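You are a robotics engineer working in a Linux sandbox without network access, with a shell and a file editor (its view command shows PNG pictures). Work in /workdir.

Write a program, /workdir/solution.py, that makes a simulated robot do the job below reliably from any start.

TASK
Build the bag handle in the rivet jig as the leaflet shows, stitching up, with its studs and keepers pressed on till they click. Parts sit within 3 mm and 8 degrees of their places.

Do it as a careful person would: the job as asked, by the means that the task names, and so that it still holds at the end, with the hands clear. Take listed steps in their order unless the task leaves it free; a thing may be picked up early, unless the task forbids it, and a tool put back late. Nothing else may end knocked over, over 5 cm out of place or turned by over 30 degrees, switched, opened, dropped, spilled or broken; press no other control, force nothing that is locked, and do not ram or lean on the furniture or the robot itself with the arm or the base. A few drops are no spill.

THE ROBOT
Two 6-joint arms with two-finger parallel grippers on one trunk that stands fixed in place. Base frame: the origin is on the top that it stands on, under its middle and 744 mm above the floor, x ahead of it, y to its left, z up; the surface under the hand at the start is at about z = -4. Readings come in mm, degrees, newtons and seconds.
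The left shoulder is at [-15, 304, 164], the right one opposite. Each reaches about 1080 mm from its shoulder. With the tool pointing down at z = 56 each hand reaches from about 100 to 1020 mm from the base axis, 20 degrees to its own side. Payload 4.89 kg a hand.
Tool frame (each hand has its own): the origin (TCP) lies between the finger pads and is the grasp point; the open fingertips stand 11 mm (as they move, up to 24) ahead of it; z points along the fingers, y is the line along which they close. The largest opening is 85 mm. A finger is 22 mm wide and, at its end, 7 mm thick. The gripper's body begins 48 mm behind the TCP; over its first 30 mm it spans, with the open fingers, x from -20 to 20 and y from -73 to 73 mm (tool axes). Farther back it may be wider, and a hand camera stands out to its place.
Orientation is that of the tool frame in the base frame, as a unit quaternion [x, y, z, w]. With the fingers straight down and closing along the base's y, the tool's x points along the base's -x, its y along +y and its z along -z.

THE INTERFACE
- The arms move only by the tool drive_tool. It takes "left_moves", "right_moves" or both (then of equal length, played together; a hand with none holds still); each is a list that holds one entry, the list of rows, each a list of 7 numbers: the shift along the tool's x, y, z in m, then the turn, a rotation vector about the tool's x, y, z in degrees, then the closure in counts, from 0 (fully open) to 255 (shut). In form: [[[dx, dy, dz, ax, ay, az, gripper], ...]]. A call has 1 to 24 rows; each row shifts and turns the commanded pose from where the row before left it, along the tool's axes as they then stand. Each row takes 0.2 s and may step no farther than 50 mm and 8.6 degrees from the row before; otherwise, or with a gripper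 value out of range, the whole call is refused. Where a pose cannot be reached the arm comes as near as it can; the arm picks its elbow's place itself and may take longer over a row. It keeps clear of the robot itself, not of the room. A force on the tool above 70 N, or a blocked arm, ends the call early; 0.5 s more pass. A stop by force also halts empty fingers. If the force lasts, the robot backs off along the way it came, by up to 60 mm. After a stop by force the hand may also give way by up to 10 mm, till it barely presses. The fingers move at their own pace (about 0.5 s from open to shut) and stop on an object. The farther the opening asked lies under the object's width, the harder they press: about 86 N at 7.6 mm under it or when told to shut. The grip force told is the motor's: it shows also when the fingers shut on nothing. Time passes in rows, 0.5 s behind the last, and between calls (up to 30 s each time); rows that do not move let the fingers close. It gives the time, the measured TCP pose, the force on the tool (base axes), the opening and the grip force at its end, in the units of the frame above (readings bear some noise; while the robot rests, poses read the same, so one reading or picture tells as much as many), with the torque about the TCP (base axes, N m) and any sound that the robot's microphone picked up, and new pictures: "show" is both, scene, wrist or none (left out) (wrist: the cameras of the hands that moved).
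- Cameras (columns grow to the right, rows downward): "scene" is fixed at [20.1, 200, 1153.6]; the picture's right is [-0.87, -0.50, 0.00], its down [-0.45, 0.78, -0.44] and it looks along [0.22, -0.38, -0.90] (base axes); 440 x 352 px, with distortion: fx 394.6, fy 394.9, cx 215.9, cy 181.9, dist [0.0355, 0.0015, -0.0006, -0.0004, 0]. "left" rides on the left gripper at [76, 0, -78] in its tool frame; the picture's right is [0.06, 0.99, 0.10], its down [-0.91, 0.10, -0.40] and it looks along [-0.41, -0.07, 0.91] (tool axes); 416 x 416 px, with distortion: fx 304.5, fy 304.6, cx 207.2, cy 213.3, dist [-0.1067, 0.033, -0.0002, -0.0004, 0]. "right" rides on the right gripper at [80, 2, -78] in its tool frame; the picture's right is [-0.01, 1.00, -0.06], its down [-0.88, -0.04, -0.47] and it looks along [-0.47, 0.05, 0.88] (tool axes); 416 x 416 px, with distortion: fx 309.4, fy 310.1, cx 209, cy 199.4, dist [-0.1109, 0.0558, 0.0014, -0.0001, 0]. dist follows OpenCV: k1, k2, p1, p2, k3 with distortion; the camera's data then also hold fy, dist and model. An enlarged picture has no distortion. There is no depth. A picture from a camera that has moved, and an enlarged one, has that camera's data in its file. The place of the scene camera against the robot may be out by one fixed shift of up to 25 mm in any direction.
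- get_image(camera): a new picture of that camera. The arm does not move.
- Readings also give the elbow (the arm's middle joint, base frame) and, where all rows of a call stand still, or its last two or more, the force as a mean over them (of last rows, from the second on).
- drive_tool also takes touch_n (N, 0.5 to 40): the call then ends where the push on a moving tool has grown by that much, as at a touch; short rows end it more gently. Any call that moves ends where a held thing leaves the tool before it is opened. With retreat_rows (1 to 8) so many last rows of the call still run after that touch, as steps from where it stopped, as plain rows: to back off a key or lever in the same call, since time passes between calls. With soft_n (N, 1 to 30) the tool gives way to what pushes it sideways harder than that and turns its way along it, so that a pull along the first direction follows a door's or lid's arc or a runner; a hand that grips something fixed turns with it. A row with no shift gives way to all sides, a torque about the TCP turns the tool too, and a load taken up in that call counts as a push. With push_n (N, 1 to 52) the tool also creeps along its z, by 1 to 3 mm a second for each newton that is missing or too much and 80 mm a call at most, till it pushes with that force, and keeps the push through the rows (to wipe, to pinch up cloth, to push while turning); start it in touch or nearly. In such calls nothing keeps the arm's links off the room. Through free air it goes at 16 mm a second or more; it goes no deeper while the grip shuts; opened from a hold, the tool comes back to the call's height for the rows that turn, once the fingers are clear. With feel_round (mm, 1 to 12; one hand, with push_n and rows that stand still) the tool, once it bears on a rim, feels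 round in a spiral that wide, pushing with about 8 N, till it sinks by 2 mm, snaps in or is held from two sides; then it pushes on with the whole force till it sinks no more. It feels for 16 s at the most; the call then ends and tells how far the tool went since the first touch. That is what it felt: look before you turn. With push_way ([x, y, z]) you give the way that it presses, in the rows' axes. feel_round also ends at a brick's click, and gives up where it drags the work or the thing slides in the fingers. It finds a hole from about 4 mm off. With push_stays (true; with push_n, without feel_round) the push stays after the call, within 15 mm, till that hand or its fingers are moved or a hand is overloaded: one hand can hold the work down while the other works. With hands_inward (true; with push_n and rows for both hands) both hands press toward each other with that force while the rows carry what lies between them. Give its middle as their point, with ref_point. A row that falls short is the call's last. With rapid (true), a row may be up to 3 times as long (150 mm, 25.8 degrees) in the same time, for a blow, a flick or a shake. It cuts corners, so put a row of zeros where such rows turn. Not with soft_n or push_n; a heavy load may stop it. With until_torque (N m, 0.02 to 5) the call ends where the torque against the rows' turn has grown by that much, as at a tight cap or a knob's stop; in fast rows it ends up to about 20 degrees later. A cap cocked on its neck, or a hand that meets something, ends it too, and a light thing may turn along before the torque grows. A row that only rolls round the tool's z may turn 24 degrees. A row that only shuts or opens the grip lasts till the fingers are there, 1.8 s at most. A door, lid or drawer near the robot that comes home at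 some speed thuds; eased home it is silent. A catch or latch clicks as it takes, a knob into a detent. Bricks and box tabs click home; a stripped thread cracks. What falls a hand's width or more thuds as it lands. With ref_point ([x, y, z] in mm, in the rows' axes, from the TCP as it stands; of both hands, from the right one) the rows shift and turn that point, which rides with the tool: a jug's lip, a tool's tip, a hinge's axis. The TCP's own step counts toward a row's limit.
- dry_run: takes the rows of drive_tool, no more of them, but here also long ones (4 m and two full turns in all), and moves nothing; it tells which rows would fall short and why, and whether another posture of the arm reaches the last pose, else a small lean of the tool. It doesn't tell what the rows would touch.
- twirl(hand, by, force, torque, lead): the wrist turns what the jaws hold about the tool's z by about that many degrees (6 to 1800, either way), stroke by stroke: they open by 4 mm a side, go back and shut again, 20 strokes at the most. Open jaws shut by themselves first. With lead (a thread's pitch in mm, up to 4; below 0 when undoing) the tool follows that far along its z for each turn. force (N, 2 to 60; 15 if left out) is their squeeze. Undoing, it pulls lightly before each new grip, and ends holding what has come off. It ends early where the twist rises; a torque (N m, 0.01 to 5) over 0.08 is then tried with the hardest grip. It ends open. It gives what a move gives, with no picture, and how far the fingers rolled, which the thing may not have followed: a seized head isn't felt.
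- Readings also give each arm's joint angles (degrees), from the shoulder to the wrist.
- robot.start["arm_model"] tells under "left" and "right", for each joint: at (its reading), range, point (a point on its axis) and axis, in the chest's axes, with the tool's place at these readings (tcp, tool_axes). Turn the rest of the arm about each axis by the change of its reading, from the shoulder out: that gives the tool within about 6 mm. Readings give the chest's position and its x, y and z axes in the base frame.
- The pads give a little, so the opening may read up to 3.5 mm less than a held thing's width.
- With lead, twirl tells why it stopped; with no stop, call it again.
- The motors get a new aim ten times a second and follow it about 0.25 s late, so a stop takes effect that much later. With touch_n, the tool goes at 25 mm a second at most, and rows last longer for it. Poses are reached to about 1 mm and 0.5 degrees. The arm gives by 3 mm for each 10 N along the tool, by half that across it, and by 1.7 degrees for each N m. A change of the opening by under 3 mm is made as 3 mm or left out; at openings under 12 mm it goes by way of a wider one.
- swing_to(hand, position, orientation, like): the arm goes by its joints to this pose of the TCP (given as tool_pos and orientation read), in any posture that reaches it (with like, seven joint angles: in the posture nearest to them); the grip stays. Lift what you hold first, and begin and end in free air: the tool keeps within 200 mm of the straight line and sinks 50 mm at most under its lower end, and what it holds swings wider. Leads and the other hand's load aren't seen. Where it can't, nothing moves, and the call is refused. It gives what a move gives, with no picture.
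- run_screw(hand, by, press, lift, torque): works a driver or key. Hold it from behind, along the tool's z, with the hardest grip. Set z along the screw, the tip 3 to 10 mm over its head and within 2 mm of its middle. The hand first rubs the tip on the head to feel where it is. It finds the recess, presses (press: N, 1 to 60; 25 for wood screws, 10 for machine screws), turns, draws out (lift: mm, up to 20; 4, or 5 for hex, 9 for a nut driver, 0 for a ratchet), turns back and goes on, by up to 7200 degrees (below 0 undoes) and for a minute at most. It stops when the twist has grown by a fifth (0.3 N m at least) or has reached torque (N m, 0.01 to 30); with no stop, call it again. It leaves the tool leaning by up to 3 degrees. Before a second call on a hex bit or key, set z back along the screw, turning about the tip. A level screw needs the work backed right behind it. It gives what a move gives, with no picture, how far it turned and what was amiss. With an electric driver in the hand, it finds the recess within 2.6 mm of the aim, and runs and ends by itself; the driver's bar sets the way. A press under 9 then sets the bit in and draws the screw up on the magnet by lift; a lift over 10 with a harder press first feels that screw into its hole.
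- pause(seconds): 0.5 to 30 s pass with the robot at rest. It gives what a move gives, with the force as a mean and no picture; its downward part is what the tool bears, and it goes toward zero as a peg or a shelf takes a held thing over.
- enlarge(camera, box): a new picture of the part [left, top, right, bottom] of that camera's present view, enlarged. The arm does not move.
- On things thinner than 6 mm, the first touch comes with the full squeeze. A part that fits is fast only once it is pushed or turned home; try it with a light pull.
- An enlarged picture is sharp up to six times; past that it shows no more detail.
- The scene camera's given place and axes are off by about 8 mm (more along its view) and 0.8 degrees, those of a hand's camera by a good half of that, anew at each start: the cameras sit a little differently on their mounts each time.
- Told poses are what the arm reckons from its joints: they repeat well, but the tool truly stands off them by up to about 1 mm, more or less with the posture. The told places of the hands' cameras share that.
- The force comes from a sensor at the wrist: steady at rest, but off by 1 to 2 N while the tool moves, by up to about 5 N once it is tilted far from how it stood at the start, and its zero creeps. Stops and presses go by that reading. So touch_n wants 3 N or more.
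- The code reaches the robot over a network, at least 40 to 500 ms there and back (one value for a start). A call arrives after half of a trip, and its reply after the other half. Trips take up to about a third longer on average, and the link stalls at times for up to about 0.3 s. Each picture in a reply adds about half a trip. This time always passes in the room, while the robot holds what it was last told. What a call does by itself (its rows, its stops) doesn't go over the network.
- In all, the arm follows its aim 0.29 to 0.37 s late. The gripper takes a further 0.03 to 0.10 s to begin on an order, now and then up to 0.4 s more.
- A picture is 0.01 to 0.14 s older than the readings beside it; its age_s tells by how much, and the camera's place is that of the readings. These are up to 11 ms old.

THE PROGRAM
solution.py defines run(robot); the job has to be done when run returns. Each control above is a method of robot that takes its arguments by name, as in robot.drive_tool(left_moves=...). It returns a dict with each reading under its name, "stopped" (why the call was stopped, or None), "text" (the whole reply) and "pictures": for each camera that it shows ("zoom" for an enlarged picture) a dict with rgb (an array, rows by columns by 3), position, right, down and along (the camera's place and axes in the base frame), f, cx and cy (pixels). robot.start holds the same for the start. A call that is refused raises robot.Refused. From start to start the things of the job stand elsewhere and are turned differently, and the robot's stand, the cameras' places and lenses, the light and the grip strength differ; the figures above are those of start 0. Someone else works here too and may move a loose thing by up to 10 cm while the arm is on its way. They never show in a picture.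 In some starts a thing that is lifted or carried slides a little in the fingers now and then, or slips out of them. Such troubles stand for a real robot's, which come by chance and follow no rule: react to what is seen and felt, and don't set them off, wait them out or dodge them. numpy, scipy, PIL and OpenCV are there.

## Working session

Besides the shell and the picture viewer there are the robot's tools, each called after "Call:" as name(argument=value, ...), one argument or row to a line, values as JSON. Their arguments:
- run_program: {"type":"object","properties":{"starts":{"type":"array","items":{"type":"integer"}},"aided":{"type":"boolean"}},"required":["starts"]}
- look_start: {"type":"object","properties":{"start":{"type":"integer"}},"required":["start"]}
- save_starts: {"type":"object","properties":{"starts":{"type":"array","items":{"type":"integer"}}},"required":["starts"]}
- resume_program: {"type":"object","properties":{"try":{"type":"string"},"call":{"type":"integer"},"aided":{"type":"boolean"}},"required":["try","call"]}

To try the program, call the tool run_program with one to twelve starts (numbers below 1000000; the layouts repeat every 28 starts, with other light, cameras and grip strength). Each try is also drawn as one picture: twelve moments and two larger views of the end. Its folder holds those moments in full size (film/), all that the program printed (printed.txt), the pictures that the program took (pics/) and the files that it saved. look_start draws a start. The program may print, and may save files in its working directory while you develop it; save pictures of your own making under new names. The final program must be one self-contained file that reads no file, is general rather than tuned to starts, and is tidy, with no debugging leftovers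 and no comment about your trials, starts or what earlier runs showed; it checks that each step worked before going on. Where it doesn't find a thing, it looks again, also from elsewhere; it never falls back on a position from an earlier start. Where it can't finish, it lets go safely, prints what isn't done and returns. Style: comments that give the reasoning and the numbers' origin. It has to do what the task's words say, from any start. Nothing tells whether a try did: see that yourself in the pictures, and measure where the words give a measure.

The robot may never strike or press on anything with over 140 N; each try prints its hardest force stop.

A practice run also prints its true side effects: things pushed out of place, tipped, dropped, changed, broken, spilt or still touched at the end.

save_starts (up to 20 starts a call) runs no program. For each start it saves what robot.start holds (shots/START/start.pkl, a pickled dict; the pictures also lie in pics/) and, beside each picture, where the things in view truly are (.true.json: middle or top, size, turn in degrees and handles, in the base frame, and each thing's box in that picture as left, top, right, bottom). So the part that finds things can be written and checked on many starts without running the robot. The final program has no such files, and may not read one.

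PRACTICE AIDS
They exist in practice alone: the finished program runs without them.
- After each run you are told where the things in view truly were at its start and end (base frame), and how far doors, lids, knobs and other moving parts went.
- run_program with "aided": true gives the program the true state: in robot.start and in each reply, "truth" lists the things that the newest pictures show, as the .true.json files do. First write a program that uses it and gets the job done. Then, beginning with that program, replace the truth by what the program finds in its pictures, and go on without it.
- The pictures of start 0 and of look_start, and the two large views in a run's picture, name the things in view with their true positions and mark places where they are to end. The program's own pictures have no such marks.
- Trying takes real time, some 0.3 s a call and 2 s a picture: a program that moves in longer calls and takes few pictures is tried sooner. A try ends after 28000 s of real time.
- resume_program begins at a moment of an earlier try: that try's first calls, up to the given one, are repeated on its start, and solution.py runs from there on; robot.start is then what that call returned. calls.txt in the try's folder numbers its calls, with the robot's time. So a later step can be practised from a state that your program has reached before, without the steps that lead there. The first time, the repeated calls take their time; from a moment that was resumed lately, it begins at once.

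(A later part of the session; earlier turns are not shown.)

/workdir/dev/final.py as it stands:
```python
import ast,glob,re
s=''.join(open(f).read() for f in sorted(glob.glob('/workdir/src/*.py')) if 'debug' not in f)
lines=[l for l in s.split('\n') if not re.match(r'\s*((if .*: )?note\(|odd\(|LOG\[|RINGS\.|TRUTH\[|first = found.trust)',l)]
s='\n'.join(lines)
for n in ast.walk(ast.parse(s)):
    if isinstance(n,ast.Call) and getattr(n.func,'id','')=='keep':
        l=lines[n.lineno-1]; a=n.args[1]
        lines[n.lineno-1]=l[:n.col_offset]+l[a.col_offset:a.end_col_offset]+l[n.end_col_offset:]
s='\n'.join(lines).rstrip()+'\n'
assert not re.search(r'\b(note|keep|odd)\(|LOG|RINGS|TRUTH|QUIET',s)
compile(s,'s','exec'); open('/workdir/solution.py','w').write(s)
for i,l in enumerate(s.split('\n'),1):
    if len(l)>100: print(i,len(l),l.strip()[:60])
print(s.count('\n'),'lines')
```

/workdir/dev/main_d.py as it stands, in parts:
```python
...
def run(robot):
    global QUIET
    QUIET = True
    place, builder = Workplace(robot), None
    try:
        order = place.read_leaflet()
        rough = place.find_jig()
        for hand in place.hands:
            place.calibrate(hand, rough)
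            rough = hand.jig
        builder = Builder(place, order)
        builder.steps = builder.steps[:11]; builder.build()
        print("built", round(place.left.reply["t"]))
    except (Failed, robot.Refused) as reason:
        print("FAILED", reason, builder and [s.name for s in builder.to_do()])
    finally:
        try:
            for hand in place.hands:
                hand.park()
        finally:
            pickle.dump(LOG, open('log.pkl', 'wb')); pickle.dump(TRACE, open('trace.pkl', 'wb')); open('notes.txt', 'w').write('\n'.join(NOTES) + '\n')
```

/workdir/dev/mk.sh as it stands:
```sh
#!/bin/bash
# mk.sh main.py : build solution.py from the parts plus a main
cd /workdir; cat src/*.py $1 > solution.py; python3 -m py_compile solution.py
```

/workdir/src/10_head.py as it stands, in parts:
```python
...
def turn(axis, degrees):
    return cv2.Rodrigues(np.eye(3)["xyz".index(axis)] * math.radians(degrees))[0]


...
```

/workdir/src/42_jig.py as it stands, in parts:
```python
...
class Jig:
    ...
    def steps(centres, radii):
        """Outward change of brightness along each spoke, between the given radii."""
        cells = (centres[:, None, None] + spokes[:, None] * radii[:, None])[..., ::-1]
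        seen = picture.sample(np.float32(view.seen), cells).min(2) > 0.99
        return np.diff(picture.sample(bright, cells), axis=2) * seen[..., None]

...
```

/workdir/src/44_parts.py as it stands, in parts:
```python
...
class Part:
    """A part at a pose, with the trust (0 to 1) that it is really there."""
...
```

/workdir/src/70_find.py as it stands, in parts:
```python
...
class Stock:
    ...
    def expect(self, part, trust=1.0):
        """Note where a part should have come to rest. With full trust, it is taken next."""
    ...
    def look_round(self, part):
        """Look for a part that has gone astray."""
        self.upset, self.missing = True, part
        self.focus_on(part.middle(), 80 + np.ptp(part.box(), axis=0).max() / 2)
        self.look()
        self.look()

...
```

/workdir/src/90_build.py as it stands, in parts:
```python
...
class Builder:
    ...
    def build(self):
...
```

```bash
cd /workdir && cat > dev/x_1.py <<'E'
def go(builder):
    s = builder.stock
    part = Part("core", np.array([318, -120, s.jig.table + 18]), turn("z", -94), s.jig.scale)
    builder.picker.vacated = [Part("core", np.array([209, 345, s.jig.table + 18]), turn("z", -162), s.jig.scale)]
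    s.look_round(part)
    s.expect(part)
    builder.steps = builder.steps[:7]
    s.survey = lambda kit: None
    builder.build()
E
cat > dev/x_6.py <<'E'
def go(builder):
    s = builder.stock
    part = Part("tab", np.array([251, 203, s.jig.table + 12]), turn("z", 53), s.jig.scale)
    builder.picker.vacated = [Part("core", np.array([324, 515, s.jig.table + 18]), turn("z", 178), s.jig.scale)]
    s.look_round(part)
    s.expect(part)
    builder.steps = builder.steps[:9]
    s.survey = lambda kit: None
    builder.build()
E
python3 dev/mkres.py 068_start6 2274.7 dev/x_6.py; cp dev/main_r.py dev/main_r6.py; python3 dev/mkres.py 068_start1 1049.5 dev/x_1.py && dev/mk.sh dev/main_r.py
```

```text
call 1053 built 8
call 577 built 6
```

Call:
resume_program(
  try="068_start1",
  call=577,
)

```text
start 1: the program ran to its end; ended at 1217 s after 84 calls; force stops 0; side effects: none; picture: runs/069_start1/film.png
truly, at the start (base frame, mm): stitched black top strip middle [231.0, 293.0, 12.0], turned -159.0 degrees; red core strip middle [209.0, 345.0, 12.0], turned -162.0 degrees; beige lining strip middle [249.0, 229.0, 12.0], turned 13.0 degrees; brown ring tab middle [311.0, -393.0, 12.0], turned -64.0 degrees; brown ring tab middle [367.0, -355.0, 12.0], turned -63.0 degrees; brass rivet post middle [385.0, -91.0, 2.0], turned -113.0 degrees; brass rivet post middle [414.0, -452.0, 2.0], turned -13.0 degrees; brass rivet post middle [279.0, -551.0, 2.0], turned 115.0 degrees; brass rivet post middle [613.0, -335.0, 2.0], turned -150.0 degrees; brass keeper middle [335.0, 115.0, -2.0], turned 4.0 degrees; brass keeper middle [557.0, -408.0, -2.0], turned 5.0 degrees; silver dome stud middle [359.0, -152.0, -1.0], turned -131.0 degrees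; silver dome stud middle [422.0, -230.0, -1.0], turned 172.0 degrees; silver dome stud middle [541.0, -309.0, -1.0], turned 142.0 degrees; silver dome stud middle [463.0, -111.0, -1.0], turned 56.0 degrees; silver dome stud middle [495.0, -289.0, -1.0], turned -72.0 degrees
truly, at the end (base frame, mm): stitched black top strip middle [282.0, -66.0, 17.0], turned -78.0 degrees; red core strip middle [282.0, -66.0, 21.0], turned -78.0 degrees; beige lining strip middle [249.0, 229.0, 12.0], turned 13.0 degrees; brown ring tab middle [311.0, -393.0, 12.0], turned -64.0 degrees; brown ring tab middle [367.0, -355.0, 12.0], turned -63.0 degrees; brass rivet post middle [294.0, -123.0, 22.0], turned -128.0 degrees; brass rivet post middle [257.0, 57.0, 22.0], turned -22.0 degrees; brass rivet post middle [270.0, -10.0, 22.0], turned 22.0 degrees; brass rivet post middle [282.0, -66.0, 22.0], turned -63.0 degrees; brass keeper middle [557.0, -408.0, -2.0], turned 5.0 degrees; silver dome stud middle [359.0, -152.0, -1.0], turned -131.0 degrees; silver dome stud middle [541.0, -309.0, -1.0], turned 142.0 degrees; silver dome stud middle [463.0, -111.0, -1.0], turned 56.0 degrees; silver dome stud middle [495.0, -289.0, -1.0], turned -72.0 degrees; tab rest middle [338.0, -367.0, 1.0], turned -63.0 degrees; leaflet middle [619.0, 17.0, 129.0], turned -87.0 degrees
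Trying again: the core strip leaned against something.
Trying again: the core strip leaned against something.
done 1216
```

```bash
cd /workdir && grep -E "grip|DRAG|MISHAP|check|PLACE" runs/069_start1/notes.txt | head -30 | cut -c1-140; dev/mk.sh dev/main_r6.py
```

```text
DRAG [29.71  1.27 10.19] [ 0.4 -0.2  0.6]
MISHAP the core strip leaned against something [ 348.3 -118.3   28.3] 1095.7
DRAG [30.08  2.15 10.52] [ 0.5 -0.3  0.4]
MISHAP the core strip leaned against something [ 348.8 -117.3   29. ] 1161.9
  grip [ 0.84 -0.61 -0.17] w 0.23 23.7 [ 3.6  0.2 -0.8]
PLACE core [0.12 0.13 0.17] [0.4 0.1 1. ]
check 16 core [-0.13 -0.82 -0.21] turn 0.25 0.25 trust 0.88
```

Call:
resume_program(
  try="068_start6",
  call=1053,
)

```text
start 6: the program ran to its end; ended at 2648 s after 123 calls; force stops 0; side effects: none; picture: runs/070_start6/film.png
truly, at the start (base frame, mm): beige lining strip middle [315.0, 396.0, 19.0], turned -8.0 degrees; red core strip middle [324.0, 515.0, 19.0], turned 178.0 degrees; stitched black top strip middle [318.0, 451.0, 19.0], turned -13.0 degrees; brown ring tab middle [113.0, -147.0, 18.0], turned -131.0 degrees; brass rivet post middle [421.0, 249.0, 8.0], turned 37.0 degrees; brass rivet post middle [441.0, 212.0, 8.0], turned 33.0 degrees; brass keeper middle [178.0, -178.0, 4.0], turned 163.0 degrees; brass keeper middle [368.0, 84.0, 4.0], turned -3.0 degrees; silver dome stud middle [387.0, -44.0, 5.0], turned -75.0 degrees; silver dome stud middle [74.0, -12.0, 5.0], turned 161.0 degrees; silver dome stud middle [328.0, -155.0, 5.0], turned -116.0 degrees; leaflet middle [568.0, -12.0, 131.0], turned -102.0 degrees; leather rest middle [319.0, 452.0, 8.0], turned -93.0 degrees
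truly, at the end (base frame, mm): beige lining strip middle [267.0, 106.0, 21.0], turned -101.0 degrees; red core strip middle [266.0, 106.0, 25.0], turned -101.0 degrees; stitched black top strip middle [317.0, 450.0, 19.0], turned -12.0 degrees; brown ring tab middle [293.0, 238.0, 25.0], turned 79.0 degrees; brown ring tab middle [241.0, -28.0, 25.0], turned -96.0 degrees; brass rivet post middle [290.0, 219.0, 26.0], turned -112.0 degrees; brass rivet post middle [267.0, 106.0, 26.0], turned -125.0 degrees; brass rivet post middle [277.0, 158.0, 26.0], turned 117.0 degrees; brass rivet post middle [244.0, -8.0, 26.0], turned 73.0 degrees; brass rivet post middle [256.0, 54.0, 26.0], turned -82.0 degrees; brass keeper middle [374.0, 85.0, 4.0], turned 0.0 degrees; silver dome stud middle [138.0, 95.0, 5.0], turned -173.0 degrees; silver dome stud middle [74.0, -12.0, 5.0], turned 161.0 degrees; leather rest middle [319.0, 452.0, 8.0], turned -93.0 degrees; leaflet middle [568.0, -12.0, 131.0], turned -102.0 degrees; tab rest middle [94.0, -128.0, 8.0], turned -131.0 degrees
Trying again: the ring tab leaned against something.
Trying again: the ring tab leaned against something.
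Trying again: the ring tab leaned against something.
done 2648
```

```bash
cd /workdir && grep -E "grip|DRAG|MISHAP|check|PLACE" runs/070_start6/notes.txt | head -30 | cut -c1-140
```

```text
DRAG [-27.34   7.65  11.33] [ 0.6 -1.1 -0.7]
MISHAP the ring tab leaned against something [225.7 217.5  25.4] 2338.7
DRAG [-22.79  16.23   8.97] [ 0.5 -0.1  4.7]
MISHAP the ring tab leaned against something [218.7 212.4  22.1] 2423.0
DRAG [-25.05  11.65  12.9 ] [0.9 1.3 4.6]
MISHAP the ring tab leaned against something [219.6 209.8  22.1] 2508.9
  grip [-0.24 -0.43  0.66] w 0.23 16.9 [-2.1  1.   3.2]
PLACE tab [-0.23  0.27  9.33] [-2.   2.4  0. ]
check 23 tab [-1.39 -0.43  0.1 ] turn 0.29 0.25 trust 0.72
```

```bash
cd /workdir && sed -e 's/^DROPS = .*/DROPS = dict(post=2, stud=4, keeper=4)/' -e 's/builder.steps = builder.steps\[:11\]; //' dev/main_d.py > dev/main_e.py && dev/mk.sh dev/main_e.py
```

```text
(no output)
```

Call:
run_program(
  starts=[8,13,17,21,23,25],
)

```text
start 8: the program ran to its end; ended at 1928 s after 1066 calls; force stops 0; side effects: none; picture: runs/071_start8/film.png
truly, at the start (base frame, mm): beige lining strip middle [221.0, 173.0, 9.0], turned -18.0 degrees; red core strip middle [254.0, 297.0, 9.0], turned 177.0 degrees; stitched black top strip middle [241.0, 233.0, 9.0], turned -19.0 degrees; brown ring tab middle [350.0, -461.0, 10.0], turned -82.0 degrees; brown ring tab middle [398.0, -423.0, 10.0], turned -51.0 degrees; brass rivet post middle [460.0, -208.0, 0.0], turned 137.0 degrees; brass rivet post middle [500.0, -280.0, 0.0], turned -118.0 degrees; brass rivet post middle [204.0, -336.0, 0.0], turned 51.0 degrees; brass rivet post middle [389.0, -217.0, 0.0], turned -140.0 degrees; brass rivet post middle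 [229.0, -370.0, 0.0], turned -110.0 degrees; brass keeper middle [394.0, -159.0, -4.0], turned 53.0 degrees; brass keeper middle [448.0, -135.0, -4.0], turned -98.0 degrees; silver dome stud middle [350.0, -46.0, -3.0], turned -22.0 degrees; silver dome stud middle [214.0, -400.0, -3.0], turned -66.0 degrees; silver dome stud middle [468.0, -341.0, -3.0], turned 70.0 degrees; silver dome stud middle [185.0, -378.0, -3.0], turned -45.0 degrees
truly, at the end (base frame, mm): beige lining strip middle [261.0, -111.0, 14.0], turned -76.0 degrees; red core strip middle [261.0, -111.0, 18.0], turned 104.0 degrees; stitched black top strip middle [260.0, -110.0, 21.0], turned -76.0 degrees; brown ring tab middle [226.0, 28.0, 18.0], turned 105.0 degrees; brown ring tab middle [296.0, -250.0, 18.0], turned -76.0 degrees; brass rivet post middle [274.0, -166.0, 19.0], turned -161.0 degrees; brass rivet post middle [291.0, -230.0, 19.0], turned -62.0 degrees; brass rivet post middle [261.0, -111.0, 19.0], turned -87.0 degrees; brass keeper middle [239.0, -24.0, 20.0], turned 104.0 degrees; brass keeper middle [282.0, -197.0, 20.0], turned 104.0 degrees; silver dome stud middle [248.0, -56.0, 30.0], turned -12.0 degrees; silver dome stud middle [291.0, -230.0, 30.0], turned -82.0 degrees; silver dome stud middle [231.0, 8.0, 30.0], turned -14.0 degrees; silver dome stud middle [274.0, -166.0, 30.0], turned 18.0 degrees; silver dome stud middle [261.0, -111.0, 30.0], turned 8.0 degrees; tab rest middle [379.0, -440.0, -1.0], turned -50.0 degrees
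Trying again: the rivet post slipped out of the fingers.
Trying again: the rivet post slipped out of the fingers.
Trying again: the rivet post slipped out of the fingers.
Trying again: the rivet post could not be got between the fingers.
Trying again: the dome stud slipped out of the fingers.
Trying again: the dome stud slipped out of the fingers.
Trying again: the dome stud slipped out of the fingers.
Trying again: the dome stud slipped out of the fingers.
Trying again: the keeper slipped out of the fingers.
Trying again: the keeper slipped out of the fingers.
Trying again: the keeper slipped out of the fingers.
Trying again: the keeper slipped out of the fingers.
built 1844

start 13: the program ran to its end; ended at 1891 s after 1017 calls; force stops 0; side effects: none; picture: runs/071_start13/film.png
truly, at the start (base frame, mm): stitched black top strip middle [354.0, 342.0, 16.0], turned 25.0 degrees; red core strip middle [323.0, 394.0, 16.0], turned 22.0 degrees; beige lining strip middle [387.0, 289.0, 16.0], turned -165.0 degrees; brown ring tab middle [241.0, -317.0, 16.0], turned -83.0 degrees; brown ring tab middle [303.0, -325.0, 16.0], turned -98.0 degrees; brass rivet post middle [458.0, -362.0, 6.0], turned -72.0 degrees; brass keeper middle [550.0, -408.0, 2.0], turned 115.0 degrees; brass keeper middle [376.0, -215.0, 2.0], turned 11.0 degrees; silver dome stud middle [476.0, -170.0, 3.0], turned -115.0 degrees; silver dome stud middle [347.0, 85.0, 3.0], turned -96.0 degrees; silver dome stud middle [359.0, -375.0, 3.0], turned 38.0 degrees; silver dome stud middle [227.0, -433.0, 3.0], turned 180.0 degrees; leaflet middle [614.0, -11.0, 130.0], turned -90.0 degrees; tab rest middle [273.0, -309.0, 5.0], turned -83.0 degrees
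truly, at the end (base frame, mm): stitched black top strip middle [251.0, -7.0, 19.0], turned -88.0 degrees; red core strip middle [251.0, -7.0, 22.0], turned -88.0 degrees; beige lining strip middle [251.0, -6.0, 26.0], turned 92.0 degrees; brown ring tab middle [256.0, -139.0, 22.0], turned -88.0 degrees; brown ring tab middle [246.0, 125.0, 22.0], turned 92.0 degrees; brass rivet post middle [247.0, 106.0, 24.0], turned -8.0 degrees; brass keeper middle [254.0, -88.0, 24.0], turned 93.0 degrees; brass keeper middle [248.0, 76.0, 24.0], turned 92.0 degrees; silver dome stud middle [255.0, -120.0, 34.0], turned -72.0 degrees; silver dome stud middle [247.0, 106.0, 34.0], turned 107.0 degrees; silver dome stud middle [249.0, 45.0, 34.0], turned 157.0 degrees; silver dome stud middle [251.0, -7.0, 34.0], turned -160.0 degrees; silver dome stud middle [253.0, -59.0, 34.0], turned -12.0 degrees; leather rest middle [354.0, 344.0, 6.0], turned -58.0 degrees; tab rest middle [274.0, -310.0, 5.0], turned -83.0 degrees
Trying again: the rivet post slipped out of the fingers.
Trying again: the rivet post slipped out of the fingers.
Trying again: the dome stud slipped out of the fingers.
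Trying again: the dome stud slipped out of the fingers.
Trying again: the dome stud slipped out of the fingers.
Trying again: the dome stud slipped out of the fingers.
Trying again: the keeper slipped out of the fingers.
Trying again: the keeper slipped out of the fingers.
Trying again: the keeper slipped out of the fingers.
Trying again: the keeper slipped out of the fingers.
Trying again: the keeper could not be got between the fingers.
built 1357

start 17: the program ran to its end; ended at 1912 s after 1093 calls; force stops 2, the hardest at 70 N; side effects: none; picture: runs/071_start17/film.png
truly, at the start (base frame, mm): beige lining strip middle [217.0, 172.0, 16.0], turned 46.0 degrees; red core strip middle [145.0, 259.0, 16.0], turned -136.0 degrees; stitched black top strip middle [172.0, 215.0, 16.0], turned -136.0 degrees; brown ring tab middle [368.0, -462.0, 17.0], turned -66.0 degrees; brown ring tab middle [426.0, -437.0, 17.0], turned -66.0 degrees; brass rivet post middle [317.0, -474.0, 7.0], turned -173.0 degrees; brass keeper middle [448.0, -261.0, 3.0], turned 63.0 degrees; brass keeper middle [227.0, -124.0, 3.0], turned -71.0 degrees; silver dome stud middle [228.0, -612.0, 4.0], turned 166.0 degrees; silver dome stud middle [494.0, -519.0, 4.0], turned -22.0 degrees; leaflet middle [640.0, -148.0, 126.0], turned -84.0 degrees
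truly, at the end (base frame, mm): beige lining strip middle [305.0, -134.0, 22.0], turned -76.0 degrees; red core strip middle [305.0, -134.0, 26.0], turned 104.0 degrees; stitched black top strip middle [306.0, -135.0, 30.0], turned -76.0 degrees; brown ring tab middle [270.0, 11.0, 26.0], turned 103.0 degrees; brown ring tab middle [342.0, -280.0, 26.0], turned -77.0 degrees; brass keeper middle [283.0, -44.0, 28.0], turned 103.0 degrees; brass keeper middle [328.0, -225.0, 28.0], turned -76.0 degrees; silver dome stud middle [275.0, -11.0, 39.0], turned 2.0 degrees; tab rest middle [395.0, -453.0, 6.0], turned -67.0 degrees; leather rest middle [178.0, 212.0, 6.0], turned -49.0 degrees; leaflet middle [640.0, -148.0, 126.0], turned -84.0 degrees
Trying again: the rivet post slipped out of the fingers.
Trying again: the rivet post could not be got between the fingers.
Trying again: the rivet post could not be got between the fingers.
Trying again: the rivet post could not be got between the fingers.
Trying again: the rivet post slipped out of the fingers.
Trying again: the dome stud slipped out of the fingers.
Trying again: the dome stud slipped out of the fingers.
Trying again: the dome stud slipped out of the fingers.
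Trying again: the dome stud slipped out of the fingers.
Trying again: the keeper slipped out of the fingers.
Trying again: the keeper slipped out of the fingers.
Trying again: the keeper slipped out of the fingers.
Trying again: the keeper slipped out of the fingers.
built 1617

start 21: the program ran to its end; ended at 2063 s after 1131 calls; force stops 0; side effects: none; picture: runs/071_start21/film.png
truly, at the start (base frame, mm): beige lining strip middle [295.0, 310.0, 17.0], turned 19.0 degrees; red core strip middle [286.0, 374.0, 17.0], turned 3.0 degrees; stitched black top strip middle [297.0, 248.0, 17.0], turned -160.0 degrees; brown ring tab middle [275.0, -363.0, 16.0], turned -69.0 degrees; brown ring tab middle [327.0, -328.0, 16.0], turned -63.0 degrees; brass rivet post middle [260.0, -48.0, 7.0], turned -172.0 degrees; brass rivet post middle [460.0, -82.0, 7.0], turned -94.0 degrees; brass rivet post middle [447.0, 6.0, 7.0], turned 130.0 degrees; brass rivet post middle [365.0, -467.0, 7.0], turned 90.0 degrees; brass keeper middle [653.0, -370.0, 3.0], turned -145.0 degrees; brass keeper middle [327.0, -493.0, 3.0], turned -46.0 degrees; silver dome stud middle [513.0, -410.0, 3.0], turned 173.0 degrees; silver dome stud middle [403.0, 26.0, 3.0], turned -88.0 degrees; silver dome stud middle [508.0, -157.0, 3.0], turned 119.0 degrees; silver dome stud middle [498.0, -299.0, 3.0], turned 37.0 degrees; silver dome stud middle [416.0, -374.0, 3.0], turned -120.0 degrees
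truly, at the end (base frame, mm): stitched black top strip middle [313.0, -38.0, 28.0], turned 95.0 degrees; brown ring tab middle [324.0, -178.0, 24.0], turned -86.0 degrees; brown ring tab middle [301.0, 104.0, 24.0], turned 95.0 degrees; brass keeper middle [305.0, 51.0, 26.0], turned -89.0 degrees; brass keeper middle [320.0, -126.0, 26.0], turned -85.0 degrees; silver dome stud middle [308.0, 18.0, 37.0], turned -127.0 degrees; silver dome stud middle [322.0, -158.0, 37.0], turned 19.0 degrees; silver dome stud middle [317.0, -93.0, 37.0], turned 2.0 degrees; silver dome stud middle [312.0, -37.0, 37.0], turned 78.0 degrees; silver dome stud middle [303.0, 84.0, 37.0], turned -85.0 degrees; tab rest middle [298.0, -340.0, 6.0], turned -63.0 degrees; leather rest middle [292.0, 314.0, 6.0], turned -86.0 degrees
Trying again: the rivet post slipped out of the fingers.
Trying again: the rivet post slipped out of the fingers.
Trying again: the dome stud slipped out of the fingers.
Trying again: the dome stud slipped out of the fingers.
Trying again: the dome stud slipped out of the fingers.
Trying again: the dome stud slipped out of the fingers.
Trying again: the keeper slipped out of the fingers.
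Trying again: the keeper slipped out of the fingers.
Trying again: the keeper slipped out of the fingers.
Trying again: the keeper slipped out of the fingers.
built 2058

start 23: the program ran to its end; ended at 1730 s after 1067 calls; force stops 0; side effects: none; picture: runs/071_start23/film.png
truly, at the start (base frame, mm): stitched black top strip middle [311.0, 398.0, 12.0], turned -147.0 degrees; red core strip middle [285.0, 447.0, 12.0], turned 37.0 degrees; beige lining strip middle [343.0, 343.0, 12.0], turned 27.0 degrees; brown ring tab middle [218.0, -302.0, 10.0], turned -71.0 degrees; brown ring tab middle [272.0, -287.0, 11.0], turned -86.0 degrees; brass rivet post middle [399.0, 1.0, 0.0], turned -68.0 degrees; brass rivet post middle [416.0, -342.0, 0.0], turned -95.0 degrees; brass keeper middle [510.0, -380.0, -4.0], turned -111.0 degrees; brass keeper middle [458.0, -230.0, -4.0], turned 123.0 degrees; silver dome stud middle [407.0, -74.0, -3.0], turned 118.0 degrees; silver dome stud middle [328.0, -311.0, -3.0], turned 31.0 degrees; leaflet middle [634.0, 25.0, 123.0], turned -90.0 degrees; tab rest middle [241.0, -286.0, 0.0], turned -86.0 degrees
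truly, at the end (base frame, mm): stitched black top strip middle [267.0, 27.0, 13.0], turned -89.0 degrees; red core strip middle [267.0, 27.0, 17.0], turned 91.0 degrees; beige lining strip middle [267.0, 26.0, 20.0], turned -89.0 degrees; brown ring tab middle [268.0, -105.0, 17.0], turned -94.0 degrees; brass rivet post middle [269.0, -86.0, 18.0], turned 11.0 degrees; brass rivet post middle [268.0, 27.0, 18.0], turned -56.0 degrees; brass rivet post middle [268.0, -25.0, 18.0], turned 58.0 degrees; brass rivet post middle [266.0, 78.0, 18.0], turned 125.0 degrees; brass keeper middle [266.0, 108.0, 19.0], turned -89.0 degrees; brass keeper middle [268.0, -56.0, 19.0], turned 91.0 degrees; silver dome stud middle [269.0, -86.0, 28.0], turned -86.0 degrees; silver dome stud middle [268.0, -25.0, 28.0], turned 76.0 degrees; silver dome stud middle [268.0, 27.0, 28.0], turned 139.0 degrees; silver dome stud middle [266.0, 78.0, 28.0], turned 87.0 degrees; silver dome stud middle [266.0, 140.0, 28.0], turned -178.0 degrees; leather rest middle [315.0, 396.0, 1.0], turned -63.0 degrees
Trying again: the rivet post is not seen in its seat.
Trying again: the rivet post could not be got between the fingers.
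Trying again: the rivet post could not be got between the fingers.
Trying again: the rivet post could not be got between the fingers.
Trying again: the rivet post slipped out of the fingers.
Trying again: the dome stud slipped out of the fingers.
Trying again: the dome stud slipped out of the fingers.
Trying again: the dome stud slipped out of the fingers.
Trying again: the dome stud slipped out of the fingers.
Trying again: the dome stud could not be got between the fingers.
Trying again: the dome stud could not be got between the fingers.
Trying again: the keeper slipped out of the fingers.
Trying again: the keeper slipped out of the fingers.
Trying again: the keeper slipped out of the fingers.
Trying again: the keeper slipped out of the fingers.
built 1104

start 25: the program ran to its end; ended at 1690 s after 1028 calls; force stops 0; side effects: none; picture: runs/071_start25/film.png
truly, at the start (base frame, mm): stitched black top strip middle [541.0, 396.0, 18.0], turned -12.0 degrees; red core strip middle [537.0, 455.0, 18.0], turned -10.0 degrees; beige lining strip middle [541.0, 338.0, 18.0], turned -8.0 degrees; brown ring tab middle [305.0, -165.0, 17.0], turned -95.0 degrees; brown ring tab middle [366.0, -168.0, 17.0], turned -97.0 degrees; brass rivet post middle [189.0, 67.0, 8.0], turned 22.0 degrees; brass rivet post middle [490.0, -5.0, 8.0], turned -82.0 degrees; brass rivet post middle [363.0, -40.0, 8.0], turned 69.0 degrees; brass rivet post middle [225.0, 197.0, 8.0], turned 59.0 degrees; brass keeper middle [465.0, 93.0, 4.0], turned 69.0 degrees; brass keeper middle [350.0, -326.0, 4.0], turned 144.0 degrees; silver dome stud middle [263.0, 210.0, 5.0], turned -135.0 degrees; silver dome stud middle [344.0, -277.0, 5.0], turned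 -64.0 degrees; silver dome stud middle [79.0, -143.0, 5.0], turned -131.0 degrees; silver dome stud middle [117.0, -36.0, 5.0], turned 157.0 degrees; silver dome stud middle [195.0, -257.0, 5.0], turned -171.0 degrees
truly, at the end (base frame, mm): stitched black top strip middle [316.0, 147.0, 23.0], turned -98.0 degrees; red core strip middle [315.0, 148.0, 27.0], turned -98.0 degrees; beige lining strip middle [315.0, 148.0, 31.0], turned -98.0 degrees; brown ring tab middle [338.0, 299.0, 27.0], turned 82.0 degrees; brown ring tab middle [294.0, -2.0, 27.0], turned -99.0 degrees; brass rivet post middle [316.0, 148.0, 29.0], turned 10.0 degrees; brass rivet post middle [306.0, 89.0, 29.0], turned -65.0 degrees; brass rivet post middle [296.0, 20.0, 29.0], turned -159.0 degrees; brass keeper middle [302.0, 54.0, 29.0], turned -98.0 degrees; brass keeper middle [329.0, 242.0, 29.0], turned -99.0 degrees; silver dome stud middle [324.0, 207.0, 40.0], turned 95.0 degrees; silver dome stud middle [296.0, 20.0, 40.0], turned 37.0 degrees; silver dome stud middle [316.0, 148.0, 40.0], turned -70.0 degrees; silver dome stud middle [306.0, 89.0, 40.0], turned 99.0 degrees; silver dome stud middle [334.0, 277.0, 40.0], turned -166.0 degrees; leather rest middle [540.0, 394.0, 7.0], turned -92.0 degrees
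Trying again: the rivet post slipped out of the fingers.
Trying again: the rivet post slipped out of the fingers.
Trying again: the dome stud slipped out of the fingers.
Trying again: the dome stud slipped out of the fingers.
Trying again: the dome stud slipped out of the fingers.
Trying again: the dome stud slipped out of the fingers.
Trying again: the dome stud could not be got between the fingers.
Trying again: the keeper slipped out of the fingers.
Trying again: the keeper slipped out of the fingers.
Trying again: the keeper slipped out of the fingers.
Trying again: the keeper slipped out of the fingers.
built 1649
```

```bash
cd /workdir && python3 dev/final.py && python3 dev/lint.py && cp solution.py dev/final_072.py && wc -l solution.py && python3 -m py_compile solution.py && grep -n -i -E "open\(|pickle|debug|truth|trial|start [0-9]|run [0-9]" solution.py | head -20
```

```text
2377 lines
2377 solution.py
```

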